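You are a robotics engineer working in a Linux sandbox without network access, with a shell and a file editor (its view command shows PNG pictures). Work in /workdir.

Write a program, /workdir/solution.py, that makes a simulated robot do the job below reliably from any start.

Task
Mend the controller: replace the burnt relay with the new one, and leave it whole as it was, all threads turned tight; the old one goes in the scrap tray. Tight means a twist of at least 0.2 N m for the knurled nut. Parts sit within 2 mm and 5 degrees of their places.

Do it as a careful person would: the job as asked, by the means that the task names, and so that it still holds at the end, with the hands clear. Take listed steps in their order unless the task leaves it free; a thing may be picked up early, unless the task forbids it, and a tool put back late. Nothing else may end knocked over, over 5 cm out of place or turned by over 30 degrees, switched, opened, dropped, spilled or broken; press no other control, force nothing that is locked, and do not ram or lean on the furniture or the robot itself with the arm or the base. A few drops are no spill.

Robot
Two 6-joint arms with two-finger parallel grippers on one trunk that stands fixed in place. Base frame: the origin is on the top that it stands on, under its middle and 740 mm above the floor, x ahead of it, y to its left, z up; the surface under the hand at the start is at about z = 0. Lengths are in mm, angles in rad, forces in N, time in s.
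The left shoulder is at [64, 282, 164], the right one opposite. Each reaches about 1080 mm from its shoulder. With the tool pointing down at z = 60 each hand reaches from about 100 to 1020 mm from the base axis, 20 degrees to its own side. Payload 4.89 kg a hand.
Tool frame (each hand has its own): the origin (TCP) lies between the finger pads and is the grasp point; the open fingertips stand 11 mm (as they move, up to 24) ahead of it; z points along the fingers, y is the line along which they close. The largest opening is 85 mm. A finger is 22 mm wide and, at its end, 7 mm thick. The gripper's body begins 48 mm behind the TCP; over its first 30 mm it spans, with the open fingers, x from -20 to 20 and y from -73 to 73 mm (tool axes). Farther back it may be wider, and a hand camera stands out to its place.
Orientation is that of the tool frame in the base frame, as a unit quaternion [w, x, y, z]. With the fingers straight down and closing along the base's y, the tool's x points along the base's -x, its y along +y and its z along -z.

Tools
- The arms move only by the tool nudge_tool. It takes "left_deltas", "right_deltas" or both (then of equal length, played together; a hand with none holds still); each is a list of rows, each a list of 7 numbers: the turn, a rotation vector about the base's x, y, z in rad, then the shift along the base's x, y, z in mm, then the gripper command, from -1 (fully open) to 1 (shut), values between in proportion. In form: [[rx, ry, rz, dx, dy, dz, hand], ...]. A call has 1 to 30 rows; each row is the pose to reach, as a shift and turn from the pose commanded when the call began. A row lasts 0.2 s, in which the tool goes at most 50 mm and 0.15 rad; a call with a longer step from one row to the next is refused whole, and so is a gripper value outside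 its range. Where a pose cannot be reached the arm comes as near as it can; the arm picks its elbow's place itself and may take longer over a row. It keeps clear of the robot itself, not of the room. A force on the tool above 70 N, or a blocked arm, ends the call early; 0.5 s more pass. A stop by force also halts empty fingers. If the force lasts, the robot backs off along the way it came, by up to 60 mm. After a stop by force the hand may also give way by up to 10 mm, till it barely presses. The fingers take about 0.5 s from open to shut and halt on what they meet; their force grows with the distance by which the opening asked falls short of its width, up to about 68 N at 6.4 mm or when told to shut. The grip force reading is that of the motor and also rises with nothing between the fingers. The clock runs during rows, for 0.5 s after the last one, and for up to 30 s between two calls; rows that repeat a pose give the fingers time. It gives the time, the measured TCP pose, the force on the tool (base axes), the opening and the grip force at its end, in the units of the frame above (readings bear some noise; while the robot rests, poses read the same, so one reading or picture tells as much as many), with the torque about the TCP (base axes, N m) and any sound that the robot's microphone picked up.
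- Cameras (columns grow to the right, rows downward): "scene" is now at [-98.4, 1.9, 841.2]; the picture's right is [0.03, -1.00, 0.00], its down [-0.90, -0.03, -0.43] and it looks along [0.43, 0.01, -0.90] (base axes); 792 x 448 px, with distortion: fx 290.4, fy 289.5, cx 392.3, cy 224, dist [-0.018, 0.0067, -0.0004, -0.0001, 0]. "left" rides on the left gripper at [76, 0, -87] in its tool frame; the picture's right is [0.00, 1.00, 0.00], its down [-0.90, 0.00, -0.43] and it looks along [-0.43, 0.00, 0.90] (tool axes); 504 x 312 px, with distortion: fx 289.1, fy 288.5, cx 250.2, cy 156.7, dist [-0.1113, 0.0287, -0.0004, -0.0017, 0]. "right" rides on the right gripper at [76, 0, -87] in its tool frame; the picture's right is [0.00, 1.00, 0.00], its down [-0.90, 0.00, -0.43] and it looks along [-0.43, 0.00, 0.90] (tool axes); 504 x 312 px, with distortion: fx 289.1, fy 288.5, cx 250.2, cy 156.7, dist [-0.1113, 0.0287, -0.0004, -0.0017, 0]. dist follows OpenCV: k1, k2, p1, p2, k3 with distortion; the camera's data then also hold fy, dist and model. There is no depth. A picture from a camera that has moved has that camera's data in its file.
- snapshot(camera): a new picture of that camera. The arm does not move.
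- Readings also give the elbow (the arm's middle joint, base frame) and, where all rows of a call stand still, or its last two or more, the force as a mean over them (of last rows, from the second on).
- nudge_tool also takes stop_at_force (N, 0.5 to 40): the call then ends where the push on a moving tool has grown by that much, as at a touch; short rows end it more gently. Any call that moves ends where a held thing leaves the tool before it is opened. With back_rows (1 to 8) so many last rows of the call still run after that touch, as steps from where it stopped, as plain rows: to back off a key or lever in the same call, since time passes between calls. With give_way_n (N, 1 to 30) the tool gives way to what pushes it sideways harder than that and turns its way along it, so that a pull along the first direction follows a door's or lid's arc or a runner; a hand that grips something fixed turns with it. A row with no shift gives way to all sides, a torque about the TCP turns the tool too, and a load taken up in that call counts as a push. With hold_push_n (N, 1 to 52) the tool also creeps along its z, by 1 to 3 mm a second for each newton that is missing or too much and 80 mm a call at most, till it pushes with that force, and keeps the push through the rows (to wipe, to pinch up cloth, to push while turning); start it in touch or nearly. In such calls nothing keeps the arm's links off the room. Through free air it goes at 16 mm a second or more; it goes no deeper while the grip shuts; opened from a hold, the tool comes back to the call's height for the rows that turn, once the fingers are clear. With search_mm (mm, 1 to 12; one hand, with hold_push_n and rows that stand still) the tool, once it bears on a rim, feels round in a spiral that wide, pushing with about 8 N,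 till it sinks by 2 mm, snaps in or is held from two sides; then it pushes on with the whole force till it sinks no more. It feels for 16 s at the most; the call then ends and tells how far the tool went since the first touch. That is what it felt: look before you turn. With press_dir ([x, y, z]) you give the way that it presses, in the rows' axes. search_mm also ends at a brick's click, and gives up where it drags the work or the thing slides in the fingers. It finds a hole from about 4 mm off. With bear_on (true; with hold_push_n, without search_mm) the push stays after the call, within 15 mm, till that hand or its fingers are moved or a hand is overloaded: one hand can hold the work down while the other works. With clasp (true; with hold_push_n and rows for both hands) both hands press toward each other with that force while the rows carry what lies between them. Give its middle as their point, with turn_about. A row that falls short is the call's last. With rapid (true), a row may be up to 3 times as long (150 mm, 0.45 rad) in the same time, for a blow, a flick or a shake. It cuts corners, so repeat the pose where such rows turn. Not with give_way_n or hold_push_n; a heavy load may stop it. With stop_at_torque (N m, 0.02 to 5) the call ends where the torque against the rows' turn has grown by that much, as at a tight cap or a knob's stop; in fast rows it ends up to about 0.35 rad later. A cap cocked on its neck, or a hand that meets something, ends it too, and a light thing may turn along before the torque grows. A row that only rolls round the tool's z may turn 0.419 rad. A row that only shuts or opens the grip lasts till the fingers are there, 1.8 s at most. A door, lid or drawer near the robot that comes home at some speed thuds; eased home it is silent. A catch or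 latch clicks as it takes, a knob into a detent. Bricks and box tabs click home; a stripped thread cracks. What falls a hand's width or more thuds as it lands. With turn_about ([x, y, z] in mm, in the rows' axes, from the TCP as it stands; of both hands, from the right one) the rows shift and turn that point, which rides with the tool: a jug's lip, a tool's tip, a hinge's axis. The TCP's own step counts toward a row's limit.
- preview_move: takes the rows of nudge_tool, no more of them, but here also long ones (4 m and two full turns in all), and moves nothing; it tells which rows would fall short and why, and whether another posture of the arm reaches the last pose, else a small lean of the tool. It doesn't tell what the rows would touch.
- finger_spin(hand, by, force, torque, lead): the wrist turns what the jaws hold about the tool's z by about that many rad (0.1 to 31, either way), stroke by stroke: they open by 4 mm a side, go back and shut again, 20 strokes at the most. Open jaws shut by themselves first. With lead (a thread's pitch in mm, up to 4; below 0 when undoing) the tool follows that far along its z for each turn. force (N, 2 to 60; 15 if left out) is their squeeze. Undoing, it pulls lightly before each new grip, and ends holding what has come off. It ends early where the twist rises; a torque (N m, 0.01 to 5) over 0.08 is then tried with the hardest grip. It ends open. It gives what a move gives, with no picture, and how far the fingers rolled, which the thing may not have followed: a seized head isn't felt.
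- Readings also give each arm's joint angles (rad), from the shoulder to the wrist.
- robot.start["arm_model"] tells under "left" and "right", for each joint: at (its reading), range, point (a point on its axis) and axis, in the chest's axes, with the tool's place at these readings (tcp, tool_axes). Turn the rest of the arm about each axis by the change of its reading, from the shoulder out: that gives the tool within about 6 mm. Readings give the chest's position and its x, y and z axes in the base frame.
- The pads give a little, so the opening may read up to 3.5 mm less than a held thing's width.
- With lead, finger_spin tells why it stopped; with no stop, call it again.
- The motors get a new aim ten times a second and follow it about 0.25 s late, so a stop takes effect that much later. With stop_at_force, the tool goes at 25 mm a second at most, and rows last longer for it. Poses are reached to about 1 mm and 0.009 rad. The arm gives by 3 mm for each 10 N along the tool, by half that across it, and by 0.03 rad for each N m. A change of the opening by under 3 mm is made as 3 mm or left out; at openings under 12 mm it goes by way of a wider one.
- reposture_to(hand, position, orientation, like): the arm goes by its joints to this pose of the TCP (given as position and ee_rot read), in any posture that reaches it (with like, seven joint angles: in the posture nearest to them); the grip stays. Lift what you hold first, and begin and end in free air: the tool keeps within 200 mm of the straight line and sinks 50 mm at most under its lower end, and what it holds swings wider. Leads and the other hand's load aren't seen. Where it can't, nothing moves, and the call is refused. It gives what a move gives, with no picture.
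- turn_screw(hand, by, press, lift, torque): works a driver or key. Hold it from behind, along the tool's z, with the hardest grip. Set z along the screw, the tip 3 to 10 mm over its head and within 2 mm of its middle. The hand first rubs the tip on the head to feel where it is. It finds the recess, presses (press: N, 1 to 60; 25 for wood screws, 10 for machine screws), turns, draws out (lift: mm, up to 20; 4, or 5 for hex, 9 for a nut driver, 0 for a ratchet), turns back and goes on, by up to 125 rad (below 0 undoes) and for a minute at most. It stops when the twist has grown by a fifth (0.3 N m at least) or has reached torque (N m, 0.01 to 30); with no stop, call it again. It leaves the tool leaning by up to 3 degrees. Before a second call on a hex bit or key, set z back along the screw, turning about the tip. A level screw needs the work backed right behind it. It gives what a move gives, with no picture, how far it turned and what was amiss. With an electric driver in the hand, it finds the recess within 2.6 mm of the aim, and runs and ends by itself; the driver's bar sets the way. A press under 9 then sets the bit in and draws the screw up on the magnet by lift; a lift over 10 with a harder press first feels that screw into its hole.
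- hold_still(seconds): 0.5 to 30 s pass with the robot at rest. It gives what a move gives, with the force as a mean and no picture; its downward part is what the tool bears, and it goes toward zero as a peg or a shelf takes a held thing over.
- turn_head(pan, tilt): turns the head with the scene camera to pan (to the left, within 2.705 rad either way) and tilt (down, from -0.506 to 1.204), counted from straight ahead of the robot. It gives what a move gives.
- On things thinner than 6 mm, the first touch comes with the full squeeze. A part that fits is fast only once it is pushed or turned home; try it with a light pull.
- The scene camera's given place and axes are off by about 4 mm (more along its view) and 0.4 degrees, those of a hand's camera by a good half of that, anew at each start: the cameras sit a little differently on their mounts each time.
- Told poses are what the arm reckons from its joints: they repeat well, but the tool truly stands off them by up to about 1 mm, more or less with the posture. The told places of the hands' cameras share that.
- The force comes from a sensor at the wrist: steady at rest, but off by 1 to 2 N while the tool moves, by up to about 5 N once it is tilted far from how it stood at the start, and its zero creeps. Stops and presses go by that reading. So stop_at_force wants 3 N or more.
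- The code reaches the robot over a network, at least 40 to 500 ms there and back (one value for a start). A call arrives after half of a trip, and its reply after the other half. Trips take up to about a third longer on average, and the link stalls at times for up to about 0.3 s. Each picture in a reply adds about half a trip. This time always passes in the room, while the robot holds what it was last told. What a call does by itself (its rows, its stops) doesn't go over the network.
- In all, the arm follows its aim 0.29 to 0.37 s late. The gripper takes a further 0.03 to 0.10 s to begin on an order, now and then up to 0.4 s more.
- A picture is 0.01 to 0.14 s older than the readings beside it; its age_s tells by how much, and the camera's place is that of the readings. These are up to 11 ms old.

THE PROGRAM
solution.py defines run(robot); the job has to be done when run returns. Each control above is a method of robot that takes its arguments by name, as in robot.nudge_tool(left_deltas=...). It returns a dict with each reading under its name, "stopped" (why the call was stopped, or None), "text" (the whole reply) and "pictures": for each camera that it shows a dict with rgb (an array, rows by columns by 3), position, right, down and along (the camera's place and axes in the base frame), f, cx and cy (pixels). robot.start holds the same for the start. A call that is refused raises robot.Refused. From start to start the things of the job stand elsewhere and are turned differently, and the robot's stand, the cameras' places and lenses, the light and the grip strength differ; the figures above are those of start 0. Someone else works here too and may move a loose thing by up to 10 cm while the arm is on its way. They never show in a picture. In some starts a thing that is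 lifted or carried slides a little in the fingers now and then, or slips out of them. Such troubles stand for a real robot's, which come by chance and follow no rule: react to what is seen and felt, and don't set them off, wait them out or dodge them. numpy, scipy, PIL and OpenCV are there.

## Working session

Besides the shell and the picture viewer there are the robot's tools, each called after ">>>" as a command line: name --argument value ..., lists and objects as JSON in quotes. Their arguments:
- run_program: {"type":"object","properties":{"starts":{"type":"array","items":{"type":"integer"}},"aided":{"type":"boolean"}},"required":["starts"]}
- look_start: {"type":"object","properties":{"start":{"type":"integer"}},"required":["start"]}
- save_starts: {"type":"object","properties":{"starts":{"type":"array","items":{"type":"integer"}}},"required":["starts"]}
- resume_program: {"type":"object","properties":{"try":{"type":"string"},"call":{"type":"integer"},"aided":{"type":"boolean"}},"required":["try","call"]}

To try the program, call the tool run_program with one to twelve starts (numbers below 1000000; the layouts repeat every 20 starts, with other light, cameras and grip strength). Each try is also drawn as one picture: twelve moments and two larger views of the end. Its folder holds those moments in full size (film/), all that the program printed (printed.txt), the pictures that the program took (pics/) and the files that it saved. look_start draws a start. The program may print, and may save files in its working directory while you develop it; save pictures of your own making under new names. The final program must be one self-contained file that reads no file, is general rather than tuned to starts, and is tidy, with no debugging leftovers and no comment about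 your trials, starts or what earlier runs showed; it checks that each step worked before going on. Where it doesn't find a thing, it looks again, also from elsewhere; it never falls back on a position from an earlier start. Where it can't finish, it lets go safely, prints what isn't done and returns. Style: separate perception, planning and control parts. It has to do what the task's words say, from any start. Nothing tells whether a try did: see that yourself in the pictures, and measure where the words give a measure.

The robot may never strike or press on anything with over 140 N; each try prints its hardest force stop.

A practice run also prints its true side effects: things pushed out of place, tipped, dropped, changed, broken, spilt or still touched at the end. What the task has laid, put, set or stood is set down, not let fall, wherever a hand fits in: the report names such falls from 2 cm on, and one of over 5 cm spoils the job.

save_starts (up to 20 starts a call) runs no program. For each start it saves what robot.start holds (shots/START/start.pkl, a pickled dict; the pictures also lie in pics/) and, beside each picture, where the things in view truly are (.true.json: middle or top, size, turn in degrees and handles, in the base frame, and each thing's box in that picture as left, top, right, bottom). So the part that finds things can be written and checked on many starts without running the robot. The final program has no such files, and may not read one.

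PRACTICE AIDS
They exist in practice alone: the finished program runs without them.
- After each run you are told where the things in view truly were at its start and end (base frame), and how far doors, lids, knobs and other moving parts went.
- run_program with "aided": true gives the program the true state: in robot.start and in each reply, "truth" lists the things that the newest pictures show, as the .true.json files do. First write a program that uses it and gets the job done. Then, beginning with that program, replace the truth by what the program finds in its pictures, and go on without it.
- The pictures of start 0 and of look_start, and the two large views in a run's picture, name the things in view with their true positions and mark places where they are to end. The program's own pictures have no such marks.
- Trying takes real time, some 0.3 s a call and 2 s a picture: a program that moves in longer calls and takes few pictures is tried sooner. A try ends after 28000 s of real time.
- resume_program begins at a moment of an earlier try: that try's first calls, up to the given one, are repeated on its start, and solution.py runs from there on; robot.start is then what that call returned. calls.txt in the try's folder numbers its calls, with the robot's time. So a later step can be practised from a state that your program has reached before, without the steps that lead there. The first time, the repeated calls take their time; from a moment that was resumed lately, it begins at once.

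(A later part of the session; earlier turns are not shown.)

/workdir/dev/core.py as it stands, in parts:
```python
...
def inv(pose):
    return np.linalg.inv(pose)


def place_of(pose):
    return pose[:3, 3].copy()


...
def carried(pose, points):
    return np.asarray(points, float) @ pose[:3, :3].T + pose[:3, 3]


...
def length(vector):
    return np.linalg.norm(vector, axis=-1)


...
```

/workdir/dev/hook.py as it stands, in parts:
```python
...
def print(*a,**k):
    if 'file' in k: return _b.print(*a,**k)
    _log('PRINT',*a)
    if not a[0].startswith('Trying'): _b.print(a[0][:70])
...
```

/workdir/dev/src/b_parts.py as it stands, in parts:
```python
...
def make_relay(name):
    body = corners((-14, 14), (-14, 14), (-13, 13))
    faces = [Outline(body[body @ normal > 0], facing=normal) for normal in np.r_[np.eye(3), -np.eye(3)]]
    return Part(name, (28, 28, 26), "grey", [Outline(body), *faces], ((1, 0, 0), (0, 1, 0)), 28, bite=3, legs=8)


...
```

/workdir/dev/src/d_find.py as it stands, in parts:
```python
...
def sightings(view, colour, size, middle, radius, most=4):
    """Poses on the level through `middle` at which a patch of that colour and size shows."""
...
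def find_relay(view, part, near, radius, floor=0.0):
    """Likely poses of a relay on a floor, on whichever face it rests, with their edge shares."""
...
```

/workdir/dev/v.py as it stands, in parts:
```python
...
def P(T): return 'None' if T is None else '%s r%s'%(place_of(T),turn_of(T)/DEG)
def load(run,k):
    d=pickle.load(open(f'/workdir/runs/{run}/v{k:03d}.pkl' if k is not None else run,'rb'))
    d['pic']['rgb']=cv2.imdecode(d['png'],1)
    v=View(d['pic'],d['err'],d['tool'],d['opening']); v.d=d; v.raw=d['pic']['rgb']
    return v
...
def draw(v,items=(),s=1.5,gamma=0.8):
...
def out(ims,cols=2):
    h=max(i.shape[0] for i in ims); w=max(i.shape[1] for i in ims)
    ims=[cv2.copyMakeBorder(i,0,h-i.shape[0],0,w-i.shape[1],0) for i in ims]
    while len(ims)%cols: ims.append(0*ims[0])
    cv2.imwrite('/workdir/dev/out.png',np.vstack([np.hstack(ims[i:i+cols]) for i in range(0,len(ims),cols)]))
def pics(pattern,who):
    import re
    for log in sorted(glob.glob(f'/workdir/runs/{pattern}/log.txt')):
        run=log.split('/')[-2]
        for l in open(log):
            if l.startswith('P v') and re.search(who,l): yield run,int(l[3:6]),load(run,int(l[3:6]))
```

```bash
cd /workdir && export W=140; KEEP=1 dev/L 023_start0 TROUBLE 7 0; echo; dev/L 023_start5 "STEP put_back" 0 3;  echo; dev/L 023_start10 TROUBLE 3 1; dev/L 023_start10 TROUBLE 1 1 2; dev/L 023_start10 TROUBLE 1 1 4; echo; KEEP=1 dev/L 023_start13 TROUBLE 7 1;  dev/L 023_start13 TROUBLE 2 2 2; echo; W=250 dev/L 023_start14 TROUBLE 2 1; echo; KEEP=1 dev/L 023_start17 "STEP screw_on" -12 30 2; grep -c . runs/023_start17/log.txt; grep -n -E "STEP screw|TROUBLE" runs/023_start17/log.txt
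```

```text
 find new relay [150.5 79.7 21.] r[0. 0. -6.]
C 423.6 travel<pick<fetch l [150.8 79.3 101.2] e [0.3 -0.4 -0.4] F [-0.1 0. 0.8] w 43.2 
P v039 left look<look<pick
 find new relay None
C 426.2 travel<look_over<search l [150.7 79.6 170.1] e [0.2 -0.1 0.1] F [0.2 -0.3 0.] w 84.7 
P v040 left look<look<look_over
 find new relay [150.2 80. 21.] r[0. 0. -6.]
TROUBLE the new relay does not stay where it was seen

STEP put_back 428.7 cpu 6
C 434.5 travel<rest<make_room_for l [430.5 520.2 350.1] e [0.5 0.2 0.1] F [-0.3 0.3 -0.4] w 85.1 
C 439.9 travel<pick<take r [109.8 -140.2 85.4] e [-0.2 -0.2 -0.1] F [0.8 0.2 0.3] w 33.1 
P v036 right look<look<pick

C 435.0 feel<lower_onto<set_down l [210.1 -179.7 40.2] e [0.6 0.2 0.1] F [-0.2 0.1 0.] w 27.9 
C 437.2 feel<lower_onto<set_down l [210. -180. 35.1] e [0. 0. 0.] F [-0.6 0.3 0.7] w 27.9 TOUCH
C 438.6 set_opening<release<set_down l [210. -180. 35.1] e [0. 0. 0.] F [-1. 0. 0.7] w 39.6 
TROUBLE a pose was out of reach
C 440.0 settle<release<set_down l [209.5 -179.5 68.7] e [0. 0. 0.] F [-0.2 0.2 0.2] w 39.6 left hand out of reach, approached as far as the 
PRINT Trying again: a pose was out of reach.
TROUBLE a pose was out of reach
C 441.1 feel<back_off l [209.6 -179.7 68.4] e [0. 0. 0.] F [-0.3 0.4 0.1] w 39.6 left hand out of reach, approached as far as the arm can: r
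PRINT Trying again: a pose was out of reach.
TROUBLE a pose was out of reach
C 444.2 feel<back_off l [209.4 -179.8 72.8] e [0. 0. 0.] F [-0.3 0.7 0.1] w 43.6 left hand out of reach, approached as far as the arm can: r

 fit measure_base [319.7 109.7 0.] r[0. 0. 0.1] 0.89
C 441.2 travel<pick<fetch l [470.2 -60. 101.9] e [0.2 0. 0.3] F [-0.7 -0.1 0.] w 43.2 
P v032 left look<look<pick
 find new relay [469.8 -60.8 21.] r[-0. -0. -156.2]
C 443.9 settle<pick<fetch l [470. -60.9 64.] e [0.2 -0.1 0.4] F [-0.4 -0.1 0.5] w 43.2 
C 445.8 feel<pick<fetch l [470.2 -60.8 41.1] e [0.4 -0. -0.5] F [-0.7 -0.6 0.3] w 43.2 
C 447.4 set_opening<close_on<pick l [470.2 -60.7 41.1] e [0.4 0.1 -0.5] F [-0.3 -0.4 0.5] w 0.0 
TROUBLE the fingers did not get the new relay
PRINT Trying again: the fingers did not get the new relay.
 find_in_hand new relay [0.7 0.4 21.] d[0.6 0.4 -0.] dr[-0. -0. -0.8] 0.63 true? [425.7 -46.5 14.]
C 467.7 feel<lift<pick l [425.8 -47.1 46.4] e [0.4 0.2 -0.2] F [-0.4 -0.2 -0.8] w 27.9 
TROUBLE there is no room to set the new relay down
PRINT Trying again: there is no room to set the new relay down.
C 472.1 feel<back_off l [425.6 -47.4 91.5] e [0.2 -0.1 -0.1] F [-0.7 -0.1 -0.5] w 27.9 

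C 378.7 settle<base_held_down<pull_burnt_relay r [220.8 96.1 43.1] e [0.4 0.9 14.3] F [-3.2 0.9 38.8] w 65.5 
C 380.3 settle<base_held_down<pull_burnt_relay r [220.8 96.2 42.9] e [0.4 1. 15.5] F [-3.4 0.7 42.8] w 66.0 
TROUBLE a pose was out of reach
C 382.0 settle<pull_burnt_relay<scrap_burnt_relay l [219.9 138. 94.] e [0. 0. 0.] F [-0.3 -0.3 -0.8] w 35.9 left hand out of reach, approached as far as the arm can: row 4 (row 4: the arm would meet the robot's body; short by 7.0 mm and 0

C 717.1 travel<start_nut<screw_on l [288.3 39.6 118.3] e [0.8 -0.6 0.6] F [-1. 0.6 -0.6] w 25.9 
C 719.8 travel<start_nut<screw_on l [320.6 38. 118.4] e [0.3 -0.5 0.7] F [-1. 0.2 0.5] w 25.9 
P v058 left look<check_grip<start_nut
 T knurled nut [320.0, 39.0, 99.0] -111.0 1 [92.0, 107.0]
 find_in_hand nut [-1.1 -0.2 19.3] d[-0.4 -0. -0.] dr[0. -0. -0.] 0.93 true? [320.2 39. 99.1]
C 721.8 settle<start_nut<screw_on l [320.8 38.1 107.4] e [0. 0.7 0.1] F [-1. -0.1 0.2] w 25.9 
C 724.0 feel<start_nut<screw_on l [320.8 37.6 103.] e [0. 0. 0.] F [-1. -1.1 0.7] w 25.9 TOUCH
C 725.1 start_nut<screw_on l [320.9 37.6 102.9] e [0.1 0. 1.4] F [-1.5 -0.2 3.4] w 25.9 
C 729.6 roll<start_nut<screw_on l [320.8 37.9 102.4] e [-0.4 -0.1 -1.7] F [-0.5 0.2 -5.4] w 25.9 
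C 730.7 start_nut<screw_on l [321. 37.8 102.3] e [-0.2 -0.2 0.2] F [-0.4 0.4 -0.8] w 25.9 
C 732.1 set_opening<start_nut<screw_on l [321. 37.8 102.3] e [-0.2 -0.2 0.2] F [-0.2 0. 0.3] w 36.4 
C 733.5 settle<start_nut<screw_on l [320.1 38.2 102.3] e [-0.2 -0.3 0.1] F [-0.2 0.2 0.4] w 36.4 
C 734.7 set_opening<screw_on l [320.1 38.2 102.3] e [-0.2 -0.3 0.1] F [-0.1 0.1 0.9] w 36.4 
C 738.6 roll<screw_on l [320.2 38.3 102.2] e [-0.1 -0.2 -0.] F [-0.4 0.1 0.9] w 36.4 
C 739.9 set_opening<screw_on l [320.1 38.4 102.3] e [-0.2 -0.1 0.1] F [-0.7 -0.1 1.1] w 25.9 
C 743.8 roll<screw_on l [320.5 38. 101.2] e [0.2 -0.5 -0.1] F [-0.7 0.4 1.1] w 25.9 
C 745.1 set_opening<screw_on l [320.5 38. 101.2] e [0.2 -0.5 -0.1] F [-0.4 0.2 1.1] w 36.7 
C 749.0 roll<screw_on l [320.5 38.1 101.5] e [0.2 -0.4 0.2] F [-0.9 0.1 0.2] w 36.7 
C 750.3 set_opening<screw_on l [320.5 38.1 101.5] e [0.2 -0.4 0.2] F [-1. 0.3 0.5] w 25.9 
504
359:STEP screw_on 551.9 cpu 6
386:TROUBLE the nut does not catch its thread
444:STEP screw_on 697.8 cpu 7
```

```bash
cd /workdir && export W=140; KEEP=1 dev/L 023_start17 TROUBLE 17 -4; grep -h find_slid runs/023*/log.txt | sed -E 's/ +/ /g' | cut -c1-100; cd dev; python3 - <<'E'
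from v import *
a=load('023_start0',39); p=a.d['parts'][6][1]; r=make_relay('new')
print([(P(q),round(s,2)) for q,s in find_relay(a,r,place_of(p),130)], len(sightings(a,'grey',(28,28),np.array([150,80,28.]),130)))
m=draw(a,[],1.2); g=cv2.resize(a.grey.astype(np.uint8)*255,m.shape[1::-1]); 
L=[v for r_,k,v in pics('023_start17','note_load|check_grip') if k>40][-6:-3]
out([m,cv2.cvtColor(g,cv2.COLOR_GRAY2BGR)]+[draw(v,[],2.4)[330:700,300:900] for v in L[:2]])
E
```

```text
 find_in_hand nut [-0.2 0.4 19.1] d[-0.3 0.4 -0.] dr[0. 0. -0.] 0.92 true? [330.7 280.3 7.]
C 564.6 feel<lift<pick l [330. 280.1 37.7] e [-0.3 -0.3 -0.] F [-0.2 -0.1 0.2] w 25.6 
C 570.3 travel<start_nut<screw_on l [322.5 201.6 133.1] e [-0. 0.3 0.4] F [-0.6 0.5 0.4] w 25.6 
C 572.7 travel<start_nut<screw_on l [319.9 183.1 117.5] e [-0.8 0.6 -0.2] F [-0.7 -0.6 0.5] w 25.6 
P v048 left look<check_grip<start_nut
 T knurled nut [319.0, 183.0, 99.0] -90.0 0 [92.0, 106.0]
 find_in_hand nut [-0.8 -0.1 19.1] d[-0.6 -0.4 -0.] dr[-0. -0. 0.] 0.79 true? [319.3 183.4 98.4]
 find_slid nut [-3.4 0. 21.3] d[-3.2 -0.3 2.2] dr[0. -5.2 0.] 0.88 true? [317.2 184.7 96.1]
C 576.5 travel<set_aside<start_nut l [329.7 278.5 50.7] e [-0.9 -0.3 0.1] F [-0.6 0.2 0.6] w 25.6 
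P v049 left look<check_grip<set_aside
 T knurled nut [330.0, 277.0, 32.0] -120.0 6 [23.0, 41.0]
 find_in_hand nut [-3.2 -0.2 21.3] d[0.2 -0.2 0.] dr[-0. 0. 0.] 0.88 true? [329.5 279.5 29.1]
C 578.1 set_down<set_aside<start_nut l [329.8 278.5 50.8] e [-0.5 -0.4 0.2] F [-0.5 0.1 0.7] w 25.6 
C 579.8 feel<lower_onto<set_down l [329.6 279.2 33.9] e [-0.7 0.3 0.3] F [-0.8 -0.2 1.] w 25.6 
 find_slid burnt relay [ 0.5 -0.4 21.4] d[-1. -0.4 0.4] dr[0. 0.1 0. ] 0.98 true? [ 255.2 -181.3 50.
 find_slid burnt relay [ 0.9 2.1 22.1] d[-0.8 -0.1 0.8] dr[0. 0.1 0. ] 0.78 true? [ 347.9 -168.5 50.
 find_slid new relay [-3.1 0.4 24.3] d[-1.2 0.2 3.4] dr[ 0. 4.6 -0. ] 0.92 true? [ 189.9 -203.5 42.2
 find_slid new relay [-2.6 0.3 23.1] d[-2. 0.3 2.1] dr[ 0. 1.2 -0. ] 1.00 true? [ 190.3 -202.9 41.1]
 find_slid new relay [-2.5 0. 23.9] d[-2.3 0.1 2.9] dr[ 0. -1.3 -0. ] 1.00 true? [ 189.4 -203. 41.6]
 find_slid new relay [-2.1 0.2 22.8] d[-2.3 0.1 1.9] dr[0. 1.1 0. ] 1.00 true? [ 190.1 -202.8 41.8]
 find_slid new relay [-1.9 0.5 22.6] d[-1.5 0.6 1.9] dr[0. 1. 0.] 1.00 true? [ 189.7 -201.4 41.8]
 find_slid new relay [-2.1 0.4 23.1] d[-1.6 -0. 1.7] dr[-0. 1.2 0. ] 1.00 true? [ 189.9 -202.3 41.4]
 find_slid new relay [-1.5 0.5 22.9] d[-2. 0.7 2.1] dr[0. 1.5 0. ] 1.00 true? [ 189.6 -203. 41.4]
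 find_slid new relay [-2. 0.1 23.1] d[-1.7 -0.5 1.9] dr[0. 1.4 0. ] 1.00 true? [ 190.1 -202.1 42.1]
 find_slid new relay [-2. 0.3 22.9] d[-1.7 0. 1.5] dr[-0. 1.1 0. ] 1.00 true? [ 189.3 -202.4 42.5]
 find_slid new relay [-2.5 0.3 23. ] d[-2.3 0.2 1.9] dr[-0. 1.1 -0. ] 1.00 true? [ 189.5 -202.2 41.5
 find_slid new relay [-2.3 0.4 22.6] d[-1.6 0.4 1.6] dr[-0. 1.1 -0. ] 1.00 true? [ 189.8 -201.9 42.1
 find_slid new relay [-2.4 0.1 22.3] d[-2. 0.3 1.8] dr[ 0. 1. -0.] 1.00 true? [ 189.3 -201.8 41.6]
 find_slid new relay [-2.5 -0.1 24. ] d[-2.4 0. 3. ] dr[ 0. -1.3 0. ] 1.00 true? [ 189.8 -202.9 40.8
 find_slid new relay [-1.8 0.1 23.6] d[-2.2 0. 3. ] dr[-0. -1. -0.] 1.00 true? [ 189.2 -203.1 40.7]
 find_slid new relay [-3.2 0. 24.1] d[-2.7 -0.1 3. ] dr[ 0. -1.3 0. ] 1.00 true? [ 189.2 -203.2 41.3
 find_slid new relay [-3.2 0.3 23.2] d[-1.7 0.4 1.9] dr[0. 1.1 0. ] 1.00 true? [ 189.3 -202. 41.5]
 find_slid new relay [-2.9 0.3 23. ] d[-0.9 -0.4 1.6] dr[ 0. 1.6 -0. ] 1.00 true? [ 188.7 -200.9 41.
 find_slid burnt relay [ 0.5 -0.2 21.8] d[-1.3 -0.3 1. ] dr[ 0. -0.5 0. ] 0.96 true? [ 447. -109.9 5
 find_slid new relay [-2.7 -0.4 21.5] d[-0.8 0. 1.5] dr[ 0. -0.6 0. ] 0.98 true? [370.2 401.3 42.4]
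 find_slid nut [ 8. -0. 6.6] d[ 8.1 0.3 -12. ] dr[-0. 7.8 0. ] 0.97 true? [327.7 212.4 41.4]
 find_slid nut [ 4.4 -0.2 13.1] d[ 4.9 -0. -5.2] dr[ 0. 4.1 -0. ] 0.89 true? [190. 35.1 34.5]
 find_slid burnt relay [ 0.1 0. 23.2] d[-1. 0.4 1.7] dr[-0. 0.8 0. ] 1.00 true? [ 396.4 -142.5 49.3]
 find_slid new relay [-2.7 -0. 20. ] d[-0.9 0. 0.2] dr[-0. 0.3 -0. ] 0.96 true? [369.4 380.5 42.7]
 find_slid nut [-3.4 0. 21.3] d[-3.2 -0.3 2.2] dr[ 0. -5.2 0. ] 0.88 true? [317.2 184.7 96.1]
 find_slid nut [ 0.1 -0.6 18.3] d[-0.6 -0.4 0.3] dr[-0. -2.4 0. ] 0.90 true? [329.4 240.9 28.6]
 find_slid nut [ 6.4 -0.3 12. ] d[ 6.2 -0.1 -6. ] dr[0. 7. 0.] 0.95 true? [170. -25.2 34.7]
 find_slid burnt relay [ 0.3 -0.3 21.8] d[-1.7 -0.3 1.9] dr[0. 0.5 0. ] 0.98 true? [437.8 112.3 49.7
 find_slid nut [ 1.6 -0.5 15.5] d[ 2.3 -0.2 -3.4] dr[ 0. -0.4 0. ] 0.89 true? [321.5 131. 103.1]
 find_slid nut [ 5.1 -0.1 12.8] d[ 6.1 -0.2 -7.7] dr[ 0. 4.3 -0. ] 0.95 true? [324. 139. 38.]
 find_slid nut [ 5.1 0.1 13.6] d[ 4.4 -0.5 -4.8] dr[-0. 3.1 0. ] 1.00 true? [ 351.3 -124.1 33.6]
 find_slid lid [ 0.2 0.2 50.3] d[ 0.5 0.2 -0.2] dr[ 0. -0.4 0. ] 1.00 true? [369.5 439.7 47. ]
 find_slid bar [-0.5 0.4 21.3] d[-0.3 0.7 0.3] dr[0. 0.9 0. ] 0.91 true? [ 110.4 -140.1 26.4]
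 find_slid burnt relay [-0.4 0.2 22.8] d[-2.4 0.2 2.4] dr[-0. -0. 0.] 0.93 true? [ 237.9 -207.4 48.9
 find_slid new relay [-2.9 0.2 22.4] d[-1.1 -0. 1.6] dr[ 0. -0.2 0. ] 0.85 true? [350.9 321.8 42.6]
 find_slid new relay [-1.7 -0.1 23.1] d[-2.2 0.2 2. ] dr[ 0. -0.4 0. ] 1.00 true? [351.8 559.2 41.4]
 find_slid burnt relay [-0.3 0.2 23.6] d[-2.4 -0.3 3.5] dr[0. 1.8 0. ] 0.93 true? [338.7 -88.5 48.1]
 find_slid new relay [-1.4 -0.5 22.6] d[-1.1 -0.3 1.9] dr[ 0. -1.1 0. ] 1.00 true? [410.1 99.3 34. ]
 find_slid bar [-0.7 -0.1 22.2] d[-0.2 -0.4 1.4] dr[-0. -2.1 0. ] 1.00 true? [271. 111. 89.5]
 find_slid nut [ 3.3 -0. 12.7] d[ 4.6 0.1 -5.9] dr[-0. 1.4 -0. ] 0.89 true? [333.2 277.5 35. ]
 find_slid new relay [-1.8 0.2 23.1] d[-2. 0.4 2.2] dr[ 0. -1.3 -0. ] 0.91 true? [431. 178.5 33.9]
 find_slid new relay [-2.8 0. 22.8] d[-1.4 -0.2 1.7] dr[ 0. -0.5 -0. ] 1.00 true? [429.8 183. 42.9]
 find_slid new relay [-2.1 0.1 23.4] d[-2.5 -0.4 2.7] dr[ 0. -0.6 0. ] 0.96 true? [320.3 111.8 90.1]
 find_slid bar [ 1. 0.6 21.5] d[-0.2 0.7 0.5] dr[0. 0.3 0. ] 1.00 true? [320.7 108.4 95.1]
 find_slid bar [ 1.1 -0.2 21.2] d[ 0.1 -0.8 -0.3] dr[ 0. -0.3 0. ] 1.00 true? [319.1 109.3 91.6]
 find_slid nut [ 1.3 0.4 17.3] d[ 0.8 0. -1.5] dr[-0. -2.1 -0. ] 0.87 true? [320.5 180. 100.7]
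 find_slid lid [ 1.1 -0. 50.3] d[0.4 0. 0. ] dr[ 0. -0.4 0. ] 1.00 true? [489.5 340.1 46.6]
 find_slid burnt relay [ 0.7 -0.2 21.5] d[-1.4 -0.2 1.5] dr[ 0. -0. -0.] 0.93 true? [ 249.4 -173.4 4
 find_slid new relay [-2.9 -0.1 23.7] d[-1.1 -0. 2.8] dr[-0. 3.6 -0. ] 0.96 true? [350.3 342.8 41.3]
 find_slid burnt relay [-0.6 -0.2 22.3] d[-2. -0. 2.] dr[-0. -0.1 -0. ] 0.96 true? [ 334.6 -137.2 49
 find_slid new relay [-3.1 0.4 21.5] d[-1. -0. 1.2] dr[ 0. -0.4 0. ] 0.91 true? [370.3 340.8 42.8]
 find_slid new relay [-1.4 -0.1 26. ] d[-1.2 -0.3 5.5] dr[-0. -1.1 -0. ] 0.91 true? [269.2 62. 87.4]
 find_slid bar [-0.3 -0.3 21.6] d[-0.7 0.1 0.3] dr[-0. -0.5 -0. ] 1.00 true? [269. 58.7 94.9]
[] 4
```

View /workdir/dev/out.png

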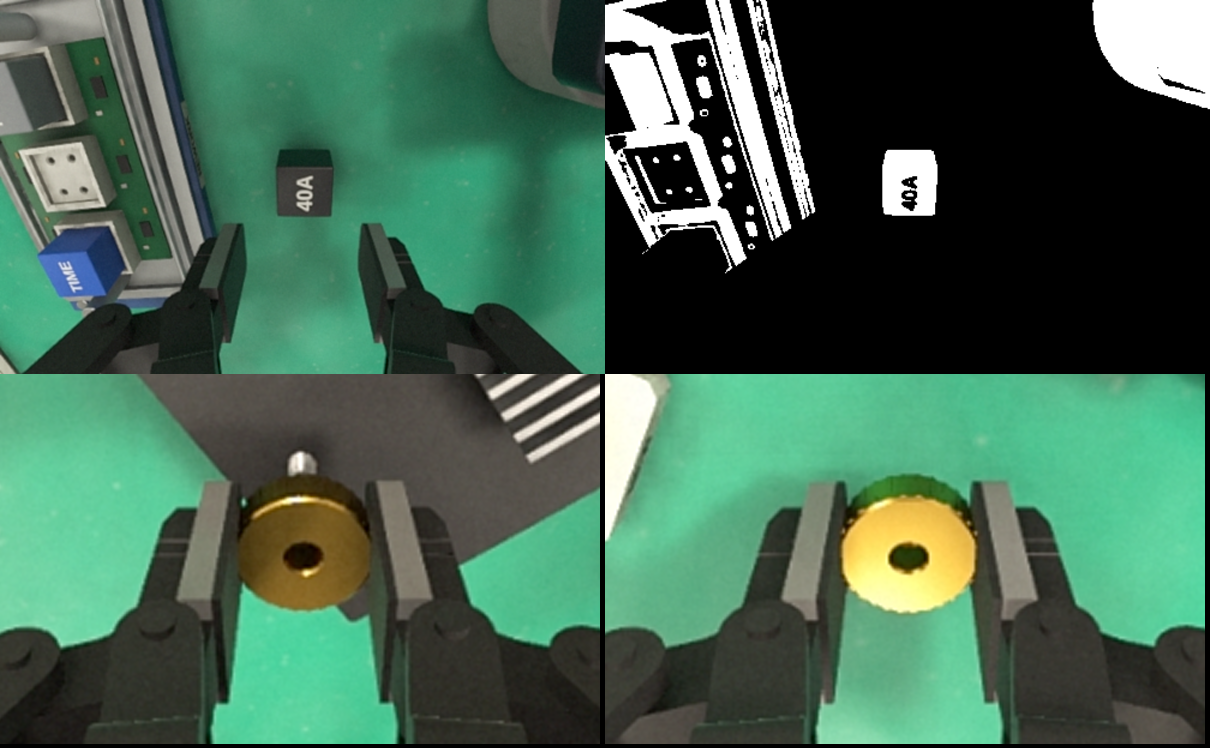

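```bash
cd /workdir/dev; cat >> v.py <<'E'
NAMES={'nut':'knurled nut','lid':'finned lid','bar':'hold-down bar','new relay':'new relay','burnt relay':'burnt relay','tray':'scrap tray'}
def truth(d,name,near):
    c=[t for t in d['truth'] or [] if t['name']==NAMES[name] and 'centre' in t]
    return min(c,key=lambda t:length(np.array(t['centre'])-near)) if c else None
E
python3 - <<'E'
from v import *
n=0
for log in sorted(glob.glob('/workdir/runs/02[23]*/log.txt')):
    ref=None
    for f in sorted(glob.glob(log[:-7]+'v*.pkl')):
        d=pickle.load(open(f,'rb'))
        if 'note_load' in d['who']: ref=d
        elif d['load'] and ref:
            a=truth(ref,d['load'],place_of(ref['tool'])); b=truth(d,d['load'],place_of(d['tool']))
            if a and b:
                n+=1; e=carried(inv(d['tool']),b['centre'])-carried(inv(ref['tool']),a['centre'])
                if length(e)>2.0 or b['tilt']%90 not in(0,1,89): print(f[14:],d['load'],e,a['tilt'],b['tilt'],d['who'][5:],'toolz %.1f'%d['tool'][2,2])
print(n)
E
```

```text
022_start0/v017.pkl lid [1.5 0.1 6.9] 0 0 set_aside<take_off toolz -1.0
022_start4/v023.pkl burnt relay [2.5 0.2 3.3] 0 2 scrap_burnt_relay toolz -0.9
022_start4/v034.pkl bar [-0.5  0.5  2.8] 0 0 make_sure_of_grip<put_back toolz -1.0
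022_start4/v035.pkl bar [-1.2  0.4  2.3] 0 5 set_aside<put_back toolz -1.0
023_start13/v048.pkl bar [0.2 0.1 2.3] 0 0 check_grip<thread_on_studs toolz -1.0
023_start14/v012.pkl nut [ 0.7 -0.6 -2.1] 0 1 check_grip<set_aside toolz -1.0
023_start17/v039.pkl bar [-0.2  0.1  0. ] 0 3 check_grip<thread_on_studs toolz -1.0
023_start17/v049.pkl nut [-0.4  0.8 -0.3] 0 6 check_grip<set_aside toolz -1.0
023_start6/v056.pkl bar [-0.1  0.  -0.1] 0 2 check_grip<thread_on_studs toolz -1.0
023_start8/v039.pkl bar [-0.6 -0.5  0.4] 0 3 check_grip<thread_on_studs toolz -1.0
023_start9/v034.pkl new relay [ 0.9 -0.1  2.9] 0 0 check_grip<plug_in_new_relay toolz -1.0
237
```

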